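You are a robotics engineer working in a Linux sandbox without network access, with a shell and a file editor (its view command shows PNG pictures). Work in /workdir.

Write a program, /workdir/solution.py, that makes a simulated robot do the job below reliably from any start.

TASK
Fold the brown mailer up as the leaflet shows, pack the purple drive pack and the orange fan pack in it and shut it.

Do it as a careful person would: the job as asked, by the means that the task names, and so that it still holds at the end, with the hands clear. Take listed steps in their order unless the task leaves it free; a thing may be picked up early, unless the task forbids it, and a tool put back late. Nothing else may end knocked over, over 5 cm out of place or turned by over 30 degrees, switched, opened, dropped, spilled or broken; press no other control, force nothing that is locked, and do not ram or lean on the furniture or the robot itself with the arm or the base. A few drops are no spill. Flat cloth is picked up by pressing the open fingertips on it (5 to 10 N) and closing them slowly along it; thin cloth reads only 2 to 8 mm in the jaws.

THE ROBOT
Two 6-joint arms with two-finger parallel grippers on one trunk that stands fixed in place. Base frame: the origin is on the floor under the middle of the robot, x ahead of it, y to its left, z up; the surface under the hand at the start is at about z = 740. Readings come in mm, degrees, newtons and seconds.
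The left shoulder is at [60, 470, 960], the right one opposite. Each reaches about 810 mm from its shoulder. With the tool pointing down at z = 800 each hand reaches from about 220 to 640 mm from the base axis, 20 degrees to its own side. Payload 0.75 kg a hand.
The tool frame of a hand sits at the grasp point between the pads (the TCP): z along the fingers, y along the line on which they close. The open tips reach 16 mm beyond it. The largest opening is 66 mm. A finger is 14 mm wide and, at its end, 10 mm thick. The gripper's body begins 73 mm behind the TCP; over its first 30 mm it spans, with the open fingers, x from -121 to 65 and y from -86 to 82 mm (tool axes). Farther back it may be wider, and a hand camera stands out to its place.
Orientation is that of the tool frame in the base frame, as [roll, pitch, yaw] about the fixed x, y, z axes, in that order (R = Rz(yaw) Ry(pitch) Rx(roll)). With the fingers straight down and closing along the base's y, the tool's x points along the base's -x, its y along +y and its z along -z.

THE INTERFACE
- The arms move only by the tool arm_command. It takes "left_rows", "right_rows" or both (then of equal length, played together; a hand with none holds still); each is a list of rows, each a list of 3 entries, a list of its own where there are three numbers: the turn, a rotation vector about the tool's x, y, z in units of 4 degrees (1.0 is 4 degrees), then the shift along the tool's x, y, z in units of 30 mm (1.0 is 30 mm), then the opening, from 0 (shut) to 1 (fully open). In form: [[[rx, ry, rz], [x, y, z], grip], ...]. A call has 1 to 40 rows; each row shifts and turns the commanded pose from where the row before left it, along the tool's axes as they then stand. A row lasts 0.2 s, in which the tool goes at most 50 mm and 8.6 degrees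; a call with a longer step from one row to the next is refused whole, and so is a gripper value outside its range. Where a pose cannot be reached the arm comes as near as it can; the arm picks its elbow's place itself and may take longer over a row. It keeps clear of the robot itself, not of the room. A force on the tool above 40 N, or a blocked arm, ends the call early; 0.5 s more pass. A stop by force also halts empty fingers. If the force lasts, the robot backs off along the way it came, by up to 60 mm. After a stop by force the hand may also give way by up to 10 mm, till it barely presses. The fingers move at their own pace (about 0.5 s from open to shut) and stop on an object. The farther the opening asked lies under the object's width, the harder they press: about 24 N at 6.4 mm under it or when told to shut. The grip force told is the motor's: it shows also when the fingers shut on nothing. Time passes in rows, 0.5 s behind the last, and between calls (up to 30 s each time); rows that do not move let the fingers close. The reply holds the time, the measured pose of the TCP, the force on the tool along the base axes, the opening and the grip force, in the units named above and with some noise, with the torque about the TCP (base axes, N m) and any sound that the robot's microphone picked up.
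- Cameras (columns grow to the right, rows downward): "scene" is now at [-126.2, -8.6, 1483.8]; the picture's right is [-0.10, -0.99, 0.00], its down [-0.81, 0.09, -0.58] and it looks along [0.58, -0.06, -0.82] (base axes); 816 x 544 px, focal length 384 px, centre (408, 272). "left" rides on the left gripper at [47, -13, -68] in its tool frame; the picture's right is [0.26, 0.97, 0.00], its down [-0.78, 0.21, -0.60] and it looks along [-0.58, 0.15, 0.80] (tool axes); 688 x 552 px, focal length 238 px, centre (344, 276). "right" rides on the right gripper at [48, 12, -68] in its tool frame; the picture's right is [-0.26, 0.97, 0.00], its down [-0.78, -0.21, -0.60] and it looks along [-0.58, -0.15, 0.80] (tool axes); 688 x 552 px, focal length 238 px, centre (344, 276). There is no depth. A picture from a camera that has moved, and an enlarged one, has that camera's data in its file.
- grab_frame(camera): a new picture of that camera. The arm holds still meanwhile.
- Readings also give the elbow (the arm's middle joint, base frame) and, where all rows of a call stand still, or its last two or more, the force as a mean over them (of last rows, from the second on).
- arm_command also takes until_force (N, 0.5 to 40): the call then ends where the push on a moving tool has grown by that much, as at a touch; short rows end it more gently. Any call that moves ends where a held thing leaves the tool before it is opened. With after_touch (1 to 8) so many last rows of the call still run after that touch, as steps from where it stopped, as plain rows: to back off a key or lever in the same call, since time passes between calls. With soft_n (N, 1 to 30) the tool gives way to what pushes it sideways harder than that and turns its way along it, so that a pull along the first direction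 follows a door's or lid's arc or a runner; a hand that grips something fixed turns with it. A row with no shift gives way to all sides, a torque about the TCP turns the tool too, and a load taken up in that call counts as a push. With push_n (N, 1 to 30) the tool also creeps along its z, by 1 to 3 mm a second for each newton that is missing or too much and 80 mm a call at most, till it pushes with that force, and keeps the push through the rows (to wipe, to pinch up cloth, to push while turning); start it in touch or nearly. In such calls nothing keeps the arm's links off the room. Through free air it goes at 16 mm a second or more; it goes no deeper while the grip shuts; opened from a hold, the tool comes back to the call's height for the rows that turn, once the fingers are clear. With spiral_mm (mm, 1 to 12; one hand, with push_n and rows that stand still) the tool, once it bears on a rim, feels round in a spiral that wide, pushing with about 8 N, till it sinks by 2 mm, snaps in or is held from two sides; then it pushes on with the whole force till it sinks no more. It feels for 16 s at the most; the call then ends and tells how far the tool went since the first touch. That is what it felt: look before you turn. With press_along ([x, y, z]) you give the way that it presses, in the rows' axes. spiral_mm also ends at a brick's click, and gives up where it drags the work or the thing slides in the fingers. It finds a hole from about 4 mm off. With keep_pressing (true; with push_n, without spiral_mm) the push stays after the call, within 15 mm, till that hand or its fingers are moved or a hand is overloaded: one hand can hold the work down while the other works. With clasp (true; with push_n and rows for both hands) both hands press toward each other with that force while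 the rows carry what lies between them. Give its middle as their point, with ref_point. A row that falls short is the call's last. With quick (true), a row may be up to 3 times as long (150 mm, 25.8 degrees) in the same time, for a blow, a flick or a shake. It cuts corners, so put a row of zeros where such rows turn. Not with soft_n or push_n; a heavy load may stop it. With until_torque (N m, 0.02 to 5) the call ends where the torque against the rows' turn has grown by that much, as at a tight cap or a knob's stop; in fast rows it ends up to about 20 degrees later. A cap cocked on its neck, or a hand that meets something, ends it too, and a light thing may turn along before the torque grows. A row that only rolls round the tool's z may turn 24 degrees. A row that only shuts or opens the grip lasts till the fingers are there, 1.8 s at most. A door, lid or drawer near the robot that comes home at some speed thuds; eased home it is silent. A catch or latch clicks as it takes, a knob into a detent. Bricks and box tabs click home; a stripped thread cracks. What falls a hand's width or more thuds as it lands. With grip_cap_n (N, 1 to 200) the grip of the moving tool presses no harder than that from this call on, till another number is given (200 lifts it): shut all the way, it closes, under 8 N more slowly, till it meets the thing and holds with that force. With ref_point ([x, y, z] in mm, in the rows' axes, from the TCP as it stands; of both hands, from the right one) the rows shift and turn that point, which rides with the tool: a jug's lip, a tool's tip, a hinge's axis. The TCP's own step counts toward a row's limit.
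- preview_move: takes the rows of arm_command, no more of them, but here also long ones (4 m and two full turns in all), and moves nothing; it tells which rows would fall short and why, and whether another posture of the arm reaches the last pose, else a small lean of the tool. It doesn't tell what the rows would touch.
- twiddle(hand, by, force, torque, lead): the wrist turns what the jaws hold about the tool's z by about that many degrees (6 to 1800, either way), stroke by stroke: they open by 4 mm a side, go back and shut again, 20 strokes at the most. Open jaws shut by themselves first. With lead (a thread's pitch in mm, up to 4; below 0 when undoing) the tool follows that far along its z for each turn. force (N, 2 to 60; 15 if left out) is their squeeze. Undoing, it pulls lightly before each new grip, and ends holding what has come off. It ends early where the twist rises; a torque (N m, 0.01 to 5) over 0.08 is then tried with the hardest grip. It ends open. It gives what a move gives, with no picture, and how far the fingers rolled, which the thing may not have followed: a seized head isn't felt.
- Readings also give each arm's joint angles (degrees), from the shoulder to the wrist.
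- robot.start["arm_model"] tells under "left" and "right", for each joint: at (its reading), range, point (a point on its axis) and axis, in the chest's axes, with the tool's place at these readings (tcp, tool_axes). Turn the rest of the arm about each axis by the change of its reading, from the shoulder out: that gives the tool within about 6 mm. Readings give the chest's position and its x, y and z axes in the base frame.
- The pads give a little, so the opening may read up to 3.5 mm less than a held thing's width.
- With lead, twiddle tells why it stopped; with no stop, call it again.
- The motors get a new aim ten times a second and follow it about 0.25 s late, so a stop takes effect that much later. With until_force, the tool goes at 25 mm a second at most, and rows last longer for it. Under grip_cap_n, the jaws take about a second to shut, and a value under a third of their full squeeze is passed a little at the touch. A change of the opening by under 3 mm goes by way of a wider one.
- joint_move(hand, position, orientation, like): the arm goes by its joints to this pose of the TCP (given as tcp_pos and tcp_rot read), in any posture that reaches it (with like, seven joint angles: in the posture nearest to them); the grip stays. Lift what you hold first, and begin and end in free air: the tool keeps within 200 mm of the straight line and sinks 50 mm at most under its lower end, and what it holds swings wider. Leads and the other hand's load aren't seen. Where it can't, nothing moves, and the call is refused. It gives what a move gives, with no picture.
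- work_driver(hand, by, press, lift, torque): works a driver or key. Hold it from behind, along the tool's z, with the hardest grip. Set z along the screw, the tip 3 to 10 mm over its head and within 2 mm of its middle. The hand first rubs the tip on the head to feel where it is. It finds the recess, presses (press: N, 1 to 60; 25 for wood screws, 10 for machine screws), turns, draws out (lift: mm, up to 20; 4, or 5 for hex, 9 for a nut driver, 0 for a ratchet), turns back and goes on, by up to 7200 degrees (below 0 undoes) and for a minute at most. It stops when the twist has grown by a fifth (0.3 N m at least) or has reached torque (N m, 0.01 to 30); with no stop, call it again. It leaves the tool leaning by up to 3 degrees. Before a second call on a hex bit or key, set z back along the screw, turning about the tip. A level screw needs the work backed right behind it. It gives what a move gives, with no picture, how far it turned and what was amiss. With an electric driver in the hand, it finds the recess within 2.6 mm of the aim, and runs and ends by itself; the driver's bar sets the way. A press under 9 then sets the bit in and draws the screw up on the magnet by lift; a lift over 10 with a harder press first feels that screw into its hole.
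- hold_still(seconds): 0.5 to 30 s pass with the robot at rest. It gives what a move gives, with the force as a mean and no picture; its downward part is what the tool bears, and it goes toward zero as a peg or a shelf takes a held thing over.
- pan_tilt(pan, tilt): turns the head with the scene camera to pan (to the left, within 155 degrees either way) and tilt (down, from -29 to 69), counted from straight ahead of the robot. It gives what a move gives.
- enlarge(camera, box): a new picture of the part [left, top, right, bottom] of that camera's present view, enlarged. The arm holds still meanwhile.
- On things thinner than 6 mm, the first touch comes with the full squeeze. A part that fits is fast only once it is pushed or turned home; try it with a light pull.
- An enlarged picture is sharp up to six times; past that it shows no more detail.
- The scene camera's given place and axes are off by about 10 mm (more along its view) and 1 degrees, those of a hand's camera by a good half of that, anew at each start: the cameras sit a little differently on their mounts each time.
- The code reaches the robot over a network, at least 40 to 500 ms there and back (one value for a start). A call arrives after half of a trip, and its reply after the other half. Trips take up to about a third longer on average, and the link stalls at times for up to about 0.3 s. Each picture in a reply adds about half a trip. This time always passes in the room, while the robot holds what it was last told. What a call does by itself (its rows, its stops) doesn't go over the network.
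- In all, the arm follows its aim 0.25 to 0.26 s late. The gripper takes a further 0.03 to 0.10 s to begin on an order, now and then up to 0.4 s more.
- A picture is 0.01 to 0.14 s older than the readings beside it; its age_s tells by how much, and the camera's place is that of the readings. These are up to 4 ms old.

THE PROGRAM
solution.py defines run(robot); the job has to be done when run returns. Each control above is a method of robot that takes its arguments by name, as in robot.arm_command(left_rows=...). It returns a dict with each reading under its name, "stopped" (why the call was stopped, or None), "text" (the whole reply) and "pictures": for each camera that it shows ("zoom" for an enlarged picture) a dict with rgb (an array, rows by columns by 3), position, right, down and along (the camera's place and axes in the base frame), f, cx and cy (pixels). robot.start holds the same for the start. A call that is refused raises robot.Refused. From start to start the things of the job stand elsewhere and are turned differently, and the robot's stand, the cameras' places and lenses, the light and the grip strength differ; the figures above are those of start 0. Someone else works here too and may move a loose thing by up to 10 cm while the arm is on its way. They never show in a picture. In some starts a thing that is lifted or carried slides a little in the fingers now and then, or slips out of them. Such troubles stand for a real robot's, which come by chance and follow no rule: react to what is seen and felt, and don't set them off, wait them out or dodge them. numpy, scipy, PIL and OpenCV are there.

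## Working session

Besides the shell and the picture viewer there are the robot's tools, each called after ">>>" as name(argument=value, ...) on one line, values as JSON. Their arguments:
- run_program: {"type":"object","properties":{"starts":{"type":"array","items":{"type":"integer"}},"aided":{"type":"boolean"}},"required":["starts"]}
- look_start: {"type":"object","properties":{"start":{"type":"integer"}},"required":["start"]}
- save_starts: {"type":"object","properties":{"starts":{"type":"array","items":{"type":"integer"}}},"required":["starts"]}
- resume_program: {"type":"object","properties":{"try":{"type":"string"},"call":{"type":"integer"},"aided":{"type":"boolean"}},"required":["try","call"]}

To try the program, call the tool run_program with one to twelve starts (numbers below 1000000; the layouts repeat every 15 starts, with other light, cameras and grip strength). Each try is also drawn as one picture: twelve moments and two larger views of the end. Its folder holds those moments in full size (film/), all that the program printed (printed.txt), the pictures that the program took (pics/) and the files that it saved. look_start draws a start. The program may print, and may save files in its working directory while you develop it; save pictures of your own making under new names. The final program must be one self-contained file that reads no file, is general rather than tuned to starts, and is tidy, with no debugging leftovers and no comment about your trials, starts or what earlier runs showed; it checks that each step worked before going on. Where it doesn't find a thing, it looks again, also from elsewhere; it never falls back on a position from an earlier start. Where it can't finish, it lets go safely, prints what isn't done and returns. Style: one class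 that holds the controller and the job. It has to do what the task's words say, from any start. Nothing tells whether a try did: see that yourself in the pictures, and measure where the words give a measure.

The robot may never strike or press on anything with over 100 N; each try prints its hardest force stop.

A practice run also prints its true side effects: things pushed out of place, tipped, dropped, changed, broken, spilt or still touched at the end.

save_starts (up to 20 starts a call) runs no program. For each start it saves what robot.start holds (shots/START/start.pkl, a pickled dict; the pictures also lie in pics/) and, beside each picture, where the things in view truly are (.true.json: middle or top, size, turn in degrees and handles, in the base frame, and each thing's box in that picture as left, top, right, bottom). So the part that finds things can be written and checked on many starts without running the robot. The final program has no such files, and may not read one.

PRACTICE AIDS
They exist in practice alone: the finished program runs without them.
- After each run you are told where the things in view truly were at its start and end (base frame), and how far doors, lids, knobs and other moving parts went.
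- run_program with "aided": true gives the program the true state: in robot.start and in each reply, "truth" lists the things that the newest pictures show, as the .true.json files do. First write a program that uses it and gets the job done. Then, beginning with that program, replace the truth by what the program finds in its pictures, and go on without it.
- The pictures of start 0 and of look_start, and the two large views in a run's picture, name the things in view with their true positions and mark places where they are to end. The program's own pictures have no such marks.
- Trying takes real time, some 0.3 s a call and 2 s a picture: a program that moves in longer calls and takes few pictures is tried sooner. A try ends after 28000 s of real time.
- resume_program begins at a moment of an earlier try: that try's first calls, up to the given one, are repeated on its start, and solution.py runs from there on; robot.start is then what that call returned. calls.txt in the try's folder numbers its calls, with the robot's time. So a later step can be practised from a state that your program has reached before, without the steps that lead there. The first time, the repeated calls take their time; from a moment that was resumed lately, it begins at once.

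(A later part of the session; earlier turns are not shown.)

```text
truly, at the start (base frame, mm): brown mailer middle [340.0, 0.0, 741.0], turned -106.0 degrees; purple drive pack middle [576.0, 233.0, 748.0], turned -84.0 degrees; brown mailer inside top [344.0, -1.0, 742.0], turned -106.0 degrees; orange fan pack middle [273.0, -220.0, 750.0], turned 67.0 degrees; black adapter pack middle [411.0, -231.0, 748.0], turned -73.0 degrees; brown mailer right back ear middle [379.0, -130.0, 741.0], turned to 0.0 degrees (shut 90.0, open 0.0); brown mailer right wall top middle [296.0, -148.0, 741.0], turned to -0.0 degrees (shut 90.0, open 0.0); brown mailer right inner wall middle [288.0, -176.0, 741.0], turned to -0.0 degrees (shut 90.0, open 0.0); brown mailer right lid wing middle [456.0, -146.0, 741.0], turned to 0.0 degrees (shut 90.0, open 0.0); brown mailer right outer wall middle [305.0, -119.0, 741.0], turned to -0.0 degrees (shut 90.0, open 0.0); blue processor pack middle [346.0, -318.0, 748.0], turned -65.0 degrees; brown mailer left front ear middle [300.0, 131.0, 741.0], turned to -0.0 degrees (shut 90.0, open 0.0); brown mailer left outer wall middle [375.0, 119.0, 741.0], turned to -0.0 degrees (shut 90.0, open 0.0); brown mailer back wall middle [413.0, -21.0, 741.0], turned to -0.0 degrees (shut 90.0, open 0.0); brown mailer right front ear middle [236.0, -88.0, 741.0], turned to -0.0 degrees (shut 90.0, open 0.0); brown mailer left wall top middle [383.0, 148.0, 741.0], turned to -0.0 degrees (shut 90.0, open 0.0)
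truly, at the end (base frame, mm): brown mailer middle [352.0, 34.0, 741.0], turned -92.0 degrees; purple drive pack middle [355.0, 59.0, 750.0], turned -92.0 degrees; brown mailer inside top [355.0, 33.0, 742.0], turned -92.0 degrees; orange fan pack middle [359.0, -20.0, 750.0], turned -179.0 degrees; thumb nut middle [386.0, -427.0, 766.0], turned -90.0 degrees; thumb nut middle [386.0, -463.0, 766.0], turned -90.0 degrees; blue processor pack middle [346.0, -318.0, 748.0], turned -65.0 degrees; thumb nut middle [386.0, -499.0, 766.0], turned -90.0 degrees; green memory pack middle [393.0, 349.0, 748.0], turned 2.0 degrees; thumb nut middle [386.0, -535.0, 766.0], turned -90.0 degrees; white fan plug middle [478.0, -440.0, 758.0], turned -90.0 degrees; black adapter pack middle [411.0, -231.0, 748.0], turned -73.0 degrees; new processor middle [386.0, -592.0, 758.0], turned -87.0 degrees; brown mailer left wall top middle [355.0, 127.0, 797.0], turned to 89.7 degrees (shut 90.0, open 0.0); finned heatsink middle [486.0, -555.0, 758.0], turned -94.0 degrees; fan lead middle [546.0, -465.0, 759.0]
truly, parts that move: brown mailer right back ear turns from 90 (shut) to 0 (open) degrees: 0 at the start, -1.1 to 164 on the way, 89.4 at the end; brown mailer right wall top turns from 90 (shut) to 0 (open) degrees: -0 at the start, -0 to 96.2 on the way, 94.3 at the end; brown mailer right inner wall turns from 90 (shut) to 0 (open) degrees: -0 at the start, -0 to 108.5 on the way, 85 at the end; brown mailer right lid wing turns from 90 (shut) to 0 (open) degrees: 0 at the start, -7 to 160.1 on the way, 94.7 at the end; brown mailer right outer wall turns from 90 (shut) to 0 (open) degrees: -0 at the start, -0 to 90.4 on the way, 89.6 at the end; brown mailer left front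 ear turns from 90 (shut) to 0 (open) degrees: -0 at the start, -17.6 to 145.7 on the way, 89.4 at the end; brown mailer left outer wall turns from 90 (shut) to 0 (open) degrees: -0 at the start, -0 to 90.7 on the way, 89.5 at the end; brown mailer back wall turns from 90 (shut) to 0 (open) degrees: -0 at the start, -0.1 to 144.7 on the way, 91.4 at the end
The mailer is folded, packed and shut.

start 67: the program ran to its end; ended at 1426 s after 481 calls; force stops 0; side effects: none; picture: runs/060_start67/film.png
truly, at the start (base frame, mm): brown mailer middle [402.0, -7.0, 741.0], turned -124.0 degrees; purple drive pack middle [572.0, 236.0, 748.0], turned 92.0 degrees; brown mailer inside top [406.0, -9.0, 742.0], turned -124.0 degrees; orange fan pack middle [345.0, -281.0, 748.0], turned 27.0 degrees; brown mailer left front ear middle [405.0, 130.0, 741.0], turned to -0.0 degrees (shut 90.0, open 0.0); green memory pack middle [405.0, 272.0, 748.0], turned 20.0 degrees; brown mailer left wall top middle [489.0, 121.0, 741.0], turned to -0.0 degrees (shut 90.0, open 0.0); brown mailer left outer wall middle [472.0, 96.0, 741.0], turned to -0.0 degrees (shut 90.0, open 0.0); brown mailer left inner wall middle [506.0, 146.0, 741.0], turned to -0.0 degrees (shut 90.0, open 0.0); brown mailer front wall middle [339.0, 36.0, 741.0], turned to 0.0 degrees (shut 90.0, open 0.0); brown mailer left back ear middle [528.0, 46.0, 741.0], turned to 0.0 degrees (shut 90.0, open 0.0); brown mailer right outer wall middle [333.0, -109.0, 741.0], turned to -0.0 degrees (shut 90.0, open 0.0); brown mailer right wall top middle [316.0, -134.0, 741.0], turned to -0.0 degrees (shut 90.0, open 0.0); brown mailer right inner wall middle [299.0, -159.0, 741.0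], turned to -0.0 degrees (shut 90.0, open 0.0); brown mailer right back ear middle [400.0, -143.0, 741.0], turned to 0.0 degrees (shut 90.0, open 0.0); brown mailer right front ear middle [276.0, -59.0, 741.0], turned to -0.0 degrees (shut 90.0, open 0.0)
truly, at the end (base frame, mm): brown mailer middle [415.0, -15.0, 741.0], turned -99.0 degrees; purple drive pack middle [423.0, 10.0, 750.0], turned 82.0 degrees; brown mailer inside top [419.0, -15.0, 742.0], turned -99.0 degrees; orange fan pack middle [412.0, -69.0, 750.0], turned 171.0 degrees; thumb nut middle [436.0, -477.0, 766.0], turned -90.0 degrees; blue processor pack middle [441.0, -363.0, 748.0], turned -69.0 degrees; thumb nut middle [436.0, -513.0, 766.0], turned -90.0 degrees; green memory pack middle [405.0, 272.0, 748.0], turned 20.0 degrees; thumb nut middle [436.0, -549.0, 766.0], turned -90.0 degrees; thumb nut middle [436.0, -585.0, 766.0], turned -90.0 degrees; white fan plug middle [528.0, -490.0, 758.0], turned -90.0 degrees; brown mailer right wall top middle [400.0, -107.0, 797.0], turned to 90.5 degrees (shut 90.0, open 0.0); brown mailer right outer wall middle [400.0, -110.0, 769.0], turned to 89.5 degrees (shut 90.0, open 0.0); new processor middle [436.0, -642.0, 758.0], turned -87.0 degrees; brown mailer right front ear middle [371.0, -103.0, 769.0], turned to 89.4 degrees (shut 90.0, open 0.0); brown mailer right inner wall middle [401.0, -104.0, 770.0], turned to 88.7 degrees (shut 90.0, open 0.0)
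truly, parts that move: brown mailer left front ear turns from 90 (shut) to 0 (open) degrees: -0 at the start, -12.6 to 145.4 on the way, 89.4 at the end; brown mailer left wall top turns from 90 (shut) to 0 (open) degrees: -0 at the start, -0 to 92.8 on the way, 87.6 at the end; brown mailer left outer wall turns from 90 (shut) to 0 (open) degrees: -0 at the start, -0 to 90.1 on the way, 89.5 at the end; brown mailer left inner wall turns from 90 (shut) to 0 (open) degrees: -0 at the start, -0 to 108.4 on the way, 91.6 at the end; brown mailer front wall turns from 90 (shut) to 0 (open) degrees: 0 at the start, 0 to 144 on the way, 86 at the end; brown mailer left back ear turns from 90 (shut) to 0 (open) degrees: 0 at the start, -1.1 to 158.2 on the way, 89.5 at the end; brown mailer right outer wall turns from 90 (shut) to 0 (open) degrees: -0 at the start, -0 to 90.2 on the way, 89.5 at the end; brown mailer right wall top turns from 90 (shut) to 0 (open) degrees: -0 at the start, -0.1 to 100.6 on the way, 90.5 at the end
The mailer is folded, packed and shut.

start 68: the program ran to its end; ended at 1510 s after 535 calls; force stops 0; side effects: none; picture: runs/060_start68/film.png
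truly, at the start (base frame, mm): brown mailer middle [330.0, -57.0, 741.0], turned -92.0 degrees; purple drive pack middle [498.0, 160.0, 748.0], turned 42.0 degrees; brown mailer inside top [334.0, -57.0, 742.0], turned -92.0 degrees; orange fan pack middle [293.0, -331.0, 748.0], turned 34.0 degrees; brown mailer left wall top middle [336.0, 97.0, 741.0], turned to -0.0 degrees (shut 90.0, open 0.0); brown mailer left outer wall middle [335.0, 67.0, 741.0], turned to -0.0 degrees (shut 90.0, open 0.0); brown mailer left inner wall middle [337.0, 127.0, 741.0], turned to -0.0 degrees (shut 90.0, open 0.0); brown mailer left back ear middle [409.0, 54.0, 741.0], turned to 0.0 degrees (shut 90.0, open 0.0); brown mailer right inner wall middle [324.0, -241.0, 741.0], turned to -0.0 degrees (shut 90.0, open 0.0); brown mailer right wall top middle [325.0, -211.0, 741.0], turned to -0.0 degrees (shut 90.0, open 0.0); brown mailer left front ear middle [260.0, 60.0, 741.0], turned to -0.0 degrees (shut 90.0, open 0.0); brown mailer right outer wall middle [326.0, -181.0, 741.0], turned to -0.0 degrees (shut 90.0, open 0.0); black adapter pack middle [422.0, -272.0, 748.0], turned -108.0 degrees; brown mailer right back ear middle [401.0, -174.0, 741.0], turned to 0.0 degrees (shut 90.0, open 0.0); brown mailer right front ear middle [251.0, -169.0, 741.0], turned to -0.0 degrees (shut 90.0, open 0.0); brown mailer left lid wing middle [487.0, 45.0, 741.0], turned to 0.0 degrees (shut 90.0, open 0.0)
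truly, at the end (base frame, mm): brown mailer middle [368.0, -28.0, 741.0], turned -102.0 degrees; purple drive pack middle [375.0, -4.0, 750.0], turned -99.0 degrees; brown mailer inside top [372.0, -29.0, 742.0], turned -102.0 degrees; orange fan pack middle [365.0, -83.0, 750.0], turned 167.0 degrees; blue processor pack middle [379.0, -420.0, 748.0], turned -99.0 degrees; thumb nut middle [386.0, -527.0, 766.0], turned -90.0 degrees; green memory pack middle [352.0, 250.0, 748.0], turned 5.0 degrees; thumb nut middle [386.0, -563.0, 766.0], turned -90.0 degrees; black adapter pack middle [422.0, -272.0, 748.0], turned -108.0 degrees; thumb nut middle [386.0, -599.0, 766.0], turned -90.0 degrees; white fan plug middle [478.0, -540.0, 758.0], turned -90.0 degrees; thumb nut middle [386.0, -635.0, 766.0], turned -90.0 degrees; brown mailer right wall top middle [349.0, -120.0, 797.0], turned to 94.7 degrees (shut 90.0, open 0.0); brown mailer right outer wall middle [349.0, -122.0, 769.0], turned to 89.5 degrees (shut 90.0, open 0.0); brown mailer right lid wing middle [350.0, -113.0, 775.0], turned to 92.5 degrees (shut 90.0, open 0.0); brown mailer right inner wall middle [350.0, -117.0, 769.0], turned to 84.5 degrees (shut 90.0, open 0.0)
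truly, parts that move: brown mailer left wall top turns from 90 (shut) to 0 (open) degrees: -0 at the start, -0 to 92.4 on the way, 88.7 at the end; brown mailer left outer wall turns from 90 (shut) to 0 (open) degrees: -0 at the start, -0.1 to 90.4 on the way, 89.5 at the end; brown mailer left inner wall turns from 90 (shut) to 0 (open) degrees: -0 at the start, -0 to 109.2 on the way, 90.6 at the end; brown mailer left back ear turns from 90 (shut) to 0 (open) degrees: 0 at the start, -1.1 to 159.2 on the way, 89.4 at the end; brown mailer right inner wall turns from 90 (shut) to 0 (open) degrees: -0 at the start, -0.1 to 108.5 on the way, 84.5 at the end; brown mailer right wall top turns from 90 (shut) to 0 (open) degrees: -0 at the start, -0.1 to 101.7 on the way, 94.7 at the end; brown mailer left front ear turns from 90 (shut) to 0 (open) degrees: -0 at the start, -18.4 to 147.1 on the way, 89.4 at the end; brown mailer right outer wall turns from 90 (shut) to 0 (open) degrees: -0 at the start, -0 to 90.5 on the way, 89.5 at the end
The mailer is folded, packed and shut.

start 69: the program ran to its end; ended at 1391 s after 477 calls; force stops 0; side effects: none; picture: runs/060_start69/film.png
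truly, at the start (base frame, mm): brown mailer middle [379.0, 54.0, 741.0], turned -112.0 degrees; purple drive pack middle [608.0, 269.0, 748.0], turned 136.0 degrees; brown mailer inside top [383.0, 52.0, 742.0], turned -112.0 degrees; orange fan pack middle [352.0, -252.0, 748.0], turned -55.0 degrees; brown mailer right inner wall middle [309.0, -116.0, 741.0], turned to -0.0 degrees (shut 90.0, open 0.0); brown mailer right wall top middle [320.0, -89.0, 741.0], turned to -0.0 degrees (shut 90.0, open 0.0); brown mailer right outer wall middle [332.0, -61.0, 741.0], turned to -0.0 degrees (shut 90.0, open 0.0); brown mailer right back ear middle [404.0, -81.0, 741.0], turned to 0.0 degrees (shut 90.0, open 0.0); brown mailer right front ear middle [266.0, -24.0, 741.0], turned to -0.0 degrees (shut 90.0, open 0.0); brown mailer right lid wing middle [479.0, -105.0, 741.0], turned to 0.0 degrees (shut 90.0, open 0.0); blue processor pack middle [477.0, -211.0, 748.0], turned -106.0 degrees; brown mailer back wall middle [450.0, 24.0, 741.0], turned to -0.0 degrees (shut 90.0, open 0.0); brown mailer left front ear middle [354.0, 188.0, 741.0], turned to -0.0 degrees (shut 90.0, open 0.0); brown mailer left outer wall middle [426.0, 168.0, 741.0], turned to -0.0 degrees (shut 90.0, open 0.0); brown mailer left wall top middle [438.0, 196.0, 741.0], turned to -0.0 degrees (shut 90.0, open 0.0); brown mailer left inner wall middle [449.0, 223.0, 741.0], turned to -0.0 degrees (shut 90.0, open 0.0)
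truly, at the end (base frame, mm): brown mailer middle [411.0, 36.0, 741.0], turned -85.0 degrees; purple drive pack middle [413.0, 62.0, 750.0], turned 95.0 degrees; brown mailer inside top [414.0, 36.0, 742.0], turned -85.0 degrees; orange fan pack middle [422.0, -16.0, 750.0], turned 98.0 degrees; thumb nut middle [436.0, -377.0, 766.0], turned -90.0 degrees; thumb nut middle [436.0, -413.0, 766.0], turned -90.0 degrees; thumb nut middle [436.0, -449.0, 766.0], turned -90.0 degrees; thumb nut middle [436.0, -485.0, 766.0], turned -90.0 degrees; green memory pack middle [447.0, 370.0, 748.0], turned 33.0 degrees; new processor middle [436.0, -542.0, 758.0], turned -87.0 degrees; white fan plug middle [528.0, -390.0, 758.0], turned -90.0 degrees; brown mailer left wall top middle [403.0, 129.0, 797.0], turned to 89.4 degrees (shut 90.0, open 0.0); finned heatsink middle [536.0, -505.0, 758.0], turned -94.0 degrees; blue processor pack middle [478.0, -211.0, 748.0], turned -107.0 degrees; brown mailer left front ear middle [373.0, 127.0, 769.0], turned to 89.4 degrees (shut 90.0, open 0.0); brown mailer left outer wall middle [402.0, 132.0, 769.0], turned to 89.5 degrees (shut 90.0, open 0.0)
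truly, parts that move: brown mailer right inner wall turns from 90 (shut) to 0 (open) degrees: -0 at the start, -0.1 to 108 on the way, 87.7 at the end; brown mailer right wall top turns from 90 (shut) to 0 (open) degrees: -0 at the start, -0.1 to 93 on the way, 91.5 at the end; brown mailer right outer wall turns from 90 (shut) to 0 (open) degrees: -0 at the start, -0 to 90.4 on the way, 89.5 at the end; brown mailer right back ear turns from 90 (shut) to 0 (open) degrees: 0 at the start, -1.2 to 162.9 on the way, 89.4 at the end; brown mailer right front ear turns from 90 (shut) to 0 (open) degrees: -0 at the start, -19.6 to 143.2 on the way, 89.4 at the end; brown mailer right lid wing turns from 90 (shut) to 0 (open) degrees: 0 at the start, -6.8 to 157.4 on the way, 92.7 at the end; brown mailer back wall turns from 90 (shut) to 0 (open) degrees: -0 at the start, -0 to 146.5 on the way, 91.4 at the end; brown mailer left front ear turns from 90 (shut) to 0 (open) degrees: -0 at the start, -19.6 to 141.5 on the way, 89.4 at the end
The mailer is folded, packed and shut.

start 70: the program ran to its end; ended at 1319 s after 451 calls; force stops 0; side effects: none; picture: runs/060_start70/film.png
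truly, at the start (base frame, mm): brown mailer middle [392.0, 6.0, 741.0], turned -96.0 degrees; purple drive pack middle [620.0, 278.0, 748.0], turned 66.0 degrees; brown mailer inside top [396.0, 6.0, 742.0], turned -96.0 degrees; orange fan pack middle [399.0, -386.0, 748.0], turned 79.0 degrees; brown mailer right front ear middle [306.0, -100.0, 741.0], turned to -0.0 degrees (shut 90.0, open 0.0); brown mailer right wall top middle [376.0, -147.0, 741.0], turned to -0.0 degrees (shut 90.0, open 0.0); brown mailer right inner wall middle [373.0, -177.0, 741.0], turned to -0.0 degrees (shut 90.0, open 0.0); brown mailer right outer wall middle [379.0, -117.0, 741.0], turned to -0.0 degrees (shut 90.0, open 0.0); brown mailer right back ear middle [455.0, -115.0, 741.0], turned to 0.0 degrees (shut 90.0, open 0.0); brown mailer front wall middle [316.0, 14.0, 741.0], turned to 0.0 degrees (shut 90.0, open 0.0); brown mailer back wall middle [468.0, -2.0, 741.0], turned to -0.0 degrees (shut 90.0, open 0.0); brown mailer right lid wing middle [533.0, -117.0, 741.0], turned to 0.0 degrees (shut 90.0, open 0.0); brown mailer lid middle [543.0, -10.0, 741.0], turned to -0.0 degrees (shut 90.0, open 0.0); brown mailer left front ear middle [330.0, 128.0, 741.0], turned to -0.0 degrees (shut 90.0, open 0.0); blue processor pack middle [524.0, -362.0, 748.0], turned -96.0 degrees; black adapter pack middle [603.0, -237.0, 748.0], turned -55.0 degrees
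truly, at the end (base frame, mm): brown mailer middle [407.0, 3.0, 741.0], turned -90.0 degrees; purple drive pack middle [412.0, 29.0, 750.0], turned -89.0 degrees; brown mailer inside top [411.0, 3.0, 742.0], turned -90.0 degrees; orange fan pack middle [414.0, -51.0, 750.0], turned -178.0 degrees; thumb nut middle [436.0, -477.0, 766.0], turned -90.0 degrees; thumb nut middle [436.0, -513.0, 766.0], turned -90.0 degrees; thumb nut middle [436.0, -549.0, 766.0], turned -90.0 degrees; green memory pack middle [445.0, 276.0, 748.0], turned -12.0 degrees; thumb nut middle [436.0, -585.0, 766.0], turned -90.0 degrees; blue processor pack middle [524.0, -362.0, 748.0], turned -96.0 degrees; white fan plug middle [528.0, -490.0, 758.0], turned -90.0 degrees; brown mailer left wall top middle [407.0, 97.0, 797.0], turned to 94.2 degrees (shut 90.0, open 0.0); new processor middle [436.0, -642.0, 758.0], turned -87.0 degrees; brown mailer right wall top middle [408.0, -90.0, 797.0], turned to 91.2 degrees (shut 90.0, open 0.0); brown mailer left outer wall middle [407.0, 99.0, 769.0], turned to 89.5 degrees (shut 90.0, open 0.0); brown mailer left inner wall middle [407.0, 94.0, 769.0], turned to 85.1 degrees (shut 90.0, open 0.0)
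truly, parts that move: brown mailer right front ear turns from 90 (shut) to 0 (open) degrees: -0 at the start, -16.7 to 140.5 on the way, 89.4 at the end; brown mailer right wall top turns from 90 (shut) to 0 (open) degrees: -0 at the start, -0 to 100.2 on the way, 91.2 at the end; brown mailer right inner wall turns from 90 (shut) to 0 (open) degrees: -0 at the start, -0 to 108.2 on the way, 88.1 at the end; brown mailer right outer wall turns from 90 (shut) to 0 (open) degrees: -0 at the start, -0 to 90.4 on the way, 89.5 at the end; brown mailer right back ear turns from 90 (shut) to 0 (open) degrees: 0 at the start, -1.2 to 165.5 on the way, 90 at the end; brown mailer front wall turns from 90 (shut) to 0 (open) degrees: 0 at the start, 0 to 145.3 on the way, 85.9 at the end; brown mailer back wall turns from 90 (shut) to 0 (open) degrees: -0 at the start, -0 to 146.5 on the way, 91.4 at the end; brown mailer right lid wing turns from 90 (shut) to 0 (open) degrees: 0 at the start, -11.9 to 159.1 on the way, 93.5 at the end
The mailer is folded, packed and shut.

start 71: the program ran to its end; ended at 1454 s after 499 calls; force stops 0; side effects: none; picture: runs/060_start71/film.png
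truly, at the start (base frame, mm): brown mailer middle [353.0, -74.0, 741.0], turned -62.0 degrees; purple drive pack middle [462.0, 273.0, 748.0], turned 13.0 degrees; brown mailer inside top [357.0, -72.0, 742.0], turned -62.0 degrees; orange fan pack middle [295.0, -309.0, 748.0], turned 138.0 degrees; blue processor pack middle [419.0, -332.0, 748.0], turned -97.0 degrees; brown mailer right inner wall middle [438.0, -237.0, 741.0], turned to -0.0 degrees (shut 90.0, open 0.0); brown mailer right wall top middle [424.0, -210.0, 741.0], turned to -0.0 degrees (shut 90.0, open 0.0); brown mailer right outer wall middle [410.0, -183.0, 741.0], turned to -0.0 degrees (shut 90.0, open 0.0); brown mailer right front ear middle [340.0, -210.0, 741.0], turned to -0.0 degrees (shut 90.0, open 0.0); brown mailer right back ear middle [472.0, -140.0, 741.0], turned to 0.0 degrees (shut 90.0, open 0.0); thumb nut middle [386.0, -477.0, 766.0], turned -90.0 degrees; black adapter pack middle [576.0, -173.0, 748.0], turned -53.0 degrees; brown mailer front wall middle [286.0, -109.0, 741.0], turned to 0.0 degrees (shut 90.0, open 0.0); brown mailer right lid wing middle [539.0, -99.0, 741.0], turned to 0.0 degrees (shut 90.0, open 0.0); brown mailer left wall top middle [282.0, 63.0, 741.0], turned to -0.0 degrees (shut 90.0, open 0.0); brown mailer left outer wall middle [296.0, 36.0, 741.0], turned to -0.0 degrees (shut 90.0, open 0.0)
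truly, at the end (base frame, mm): brown mailer middle [366.0, -13.0, 741.0], turned -92.0 degrees; purple drive pack middle [369.0, 13.0, 750.0], turned -89.0 degrees; brown mailer inside top [370.0, -13.0, 742.0], turned -92.0 degrees; orange fan pack middle [371.0, -67.0, 750.0], turned -92.0 degrees; thumb nut middle [386.0, -477.0, 766.0], turned -90.0 degrees; thumb nut middle [386.0, -513.0, 766.0], turned -90.0 degrees; blue processor pack middle [419.0, -332.0, 748.0], turned -97.0 degrees; green memory pack middle [310.0, 275.0, 748.0], turned -4.0 degrees; thumb nut middle [386.0, -549.0, 766.0], turned -90.0 degrees; white fan plug middle [478.0, -490.0, 758.0], turned -90.0 degrees; thumb nut middle [386.0, -585.0, 766.0], turned -90.0 degrees; fan lead middle [546.0, -515.0, 759.0]; brown mailer right wall top middle [363.0, -106.0, 797.0], turned to 92.9 degrees (shut 90.0, open 0.0); new processor middle [386.0, -642.0, 758.0], turned -87.0 degrees; finned heatsink middle [486.0, -605.0, 758.0], turned -94.0 degrees; brown mailer right outer wall middle [363.0, -109.0, 769.0], turned to 89.5 degrees (shut 90.0, open 0.0)
truly, parts that move: brown mailer right inner wall turns from 90 (shut) to 0 (open) degrees: -0 at the start, -0.1 to 108.4 on the way, 86.3 at the end; brown mailer right wall top turns from 90 (shut) to 0 (open) degrees: -0 at the start, -0.1 to 100 on the way, 92.9 at the end; brown mailer right outer wall turns from 90 (shut) to 0 (open) degrees: -0 at the start, -0 to 90.1 on the way, 89.5 at the end; brown mailer right front ear turns from 90 (shut) to 0 (open) degrees: -0 at the start, -18.8 to 140 on the way, 89.4 at the end; brown mailer right back ear turns from 90 (shut) to 0 (open) degrees: 0 at the start, -12.8 to 164.2 on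 the way, 89.4 at the end; brown mailer front wall turns from 90 (shut) to 0 (open) degrees: 0 at the start, 0 to 145.9 on the way, 85.1 at the end; brown mailer right lid wing turns from 90 (shut) to 0 (open) degrees: 0 at the start, -25.1 to 155.7 on the way, 92.7 at the end; brown mailer left wall top turns from 90 (shut) to 0 (open) degrees: -0 at the start, -0 to 90.2 on the way, 88.7 at the end
The mailer is folded, packed and shut.
```

```bash
cd /workdir; ls; cmp solution.py dev/clean060.py && echo same; wc solution.py; cat dev/ends.py; ls runs 2>/dev/null | tail -5
```

```text
dev
pics
runs
shots
solution.py
src
start0
same
 1767 11726 93640 solution.py
import sys,glob
from PIL import Image,ImageDraw
ds=sorted(glob.glob(f'/workdir/runs/{sys.argv[1]}_start*'))
W=Image.new('RGB',(4*400,300*((len(ds)+3)//4)))
for j,d in enumerate(ds):
    f=sorted(glob.glob(d+'/film/*.png'))[-1]; i=Image.open(f).convert('RGB')
    if j==0: print(i.size)
    w,h=i.size; i=i.crop((int(w*.28),int(h*.33),int(w*.72),int(h*.33+w*.33))).resize((400,300),Image.LANCZOS)
    ImageDraw.Draw(i).text((3,3),d.split('_')[-1],fill=(255,0,255)); W.paste(i,(j%4*400,j//4*300))
W.save('/tmp/m.png')
060_start67
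060_start68
060_start69
060_start70
060_start71
```

```bash
cd /workdir; python3 dev/ends.py 060; ls runs/060_start60 runs/060_start60/film
```

```text
(640, 400)
runs/060_start60:
calls.txt
film
film.png
pics
printed.txt
solution.py

runs/060_start60/film:
00_0s.png
01_56s.png
02_90s.png
03_159s.png
04_232s.png
05_359s.png
06_600s.png
07_749s.png
08_934s.png
09_1095s.png
10_1228s.png
11_1499s.png
```

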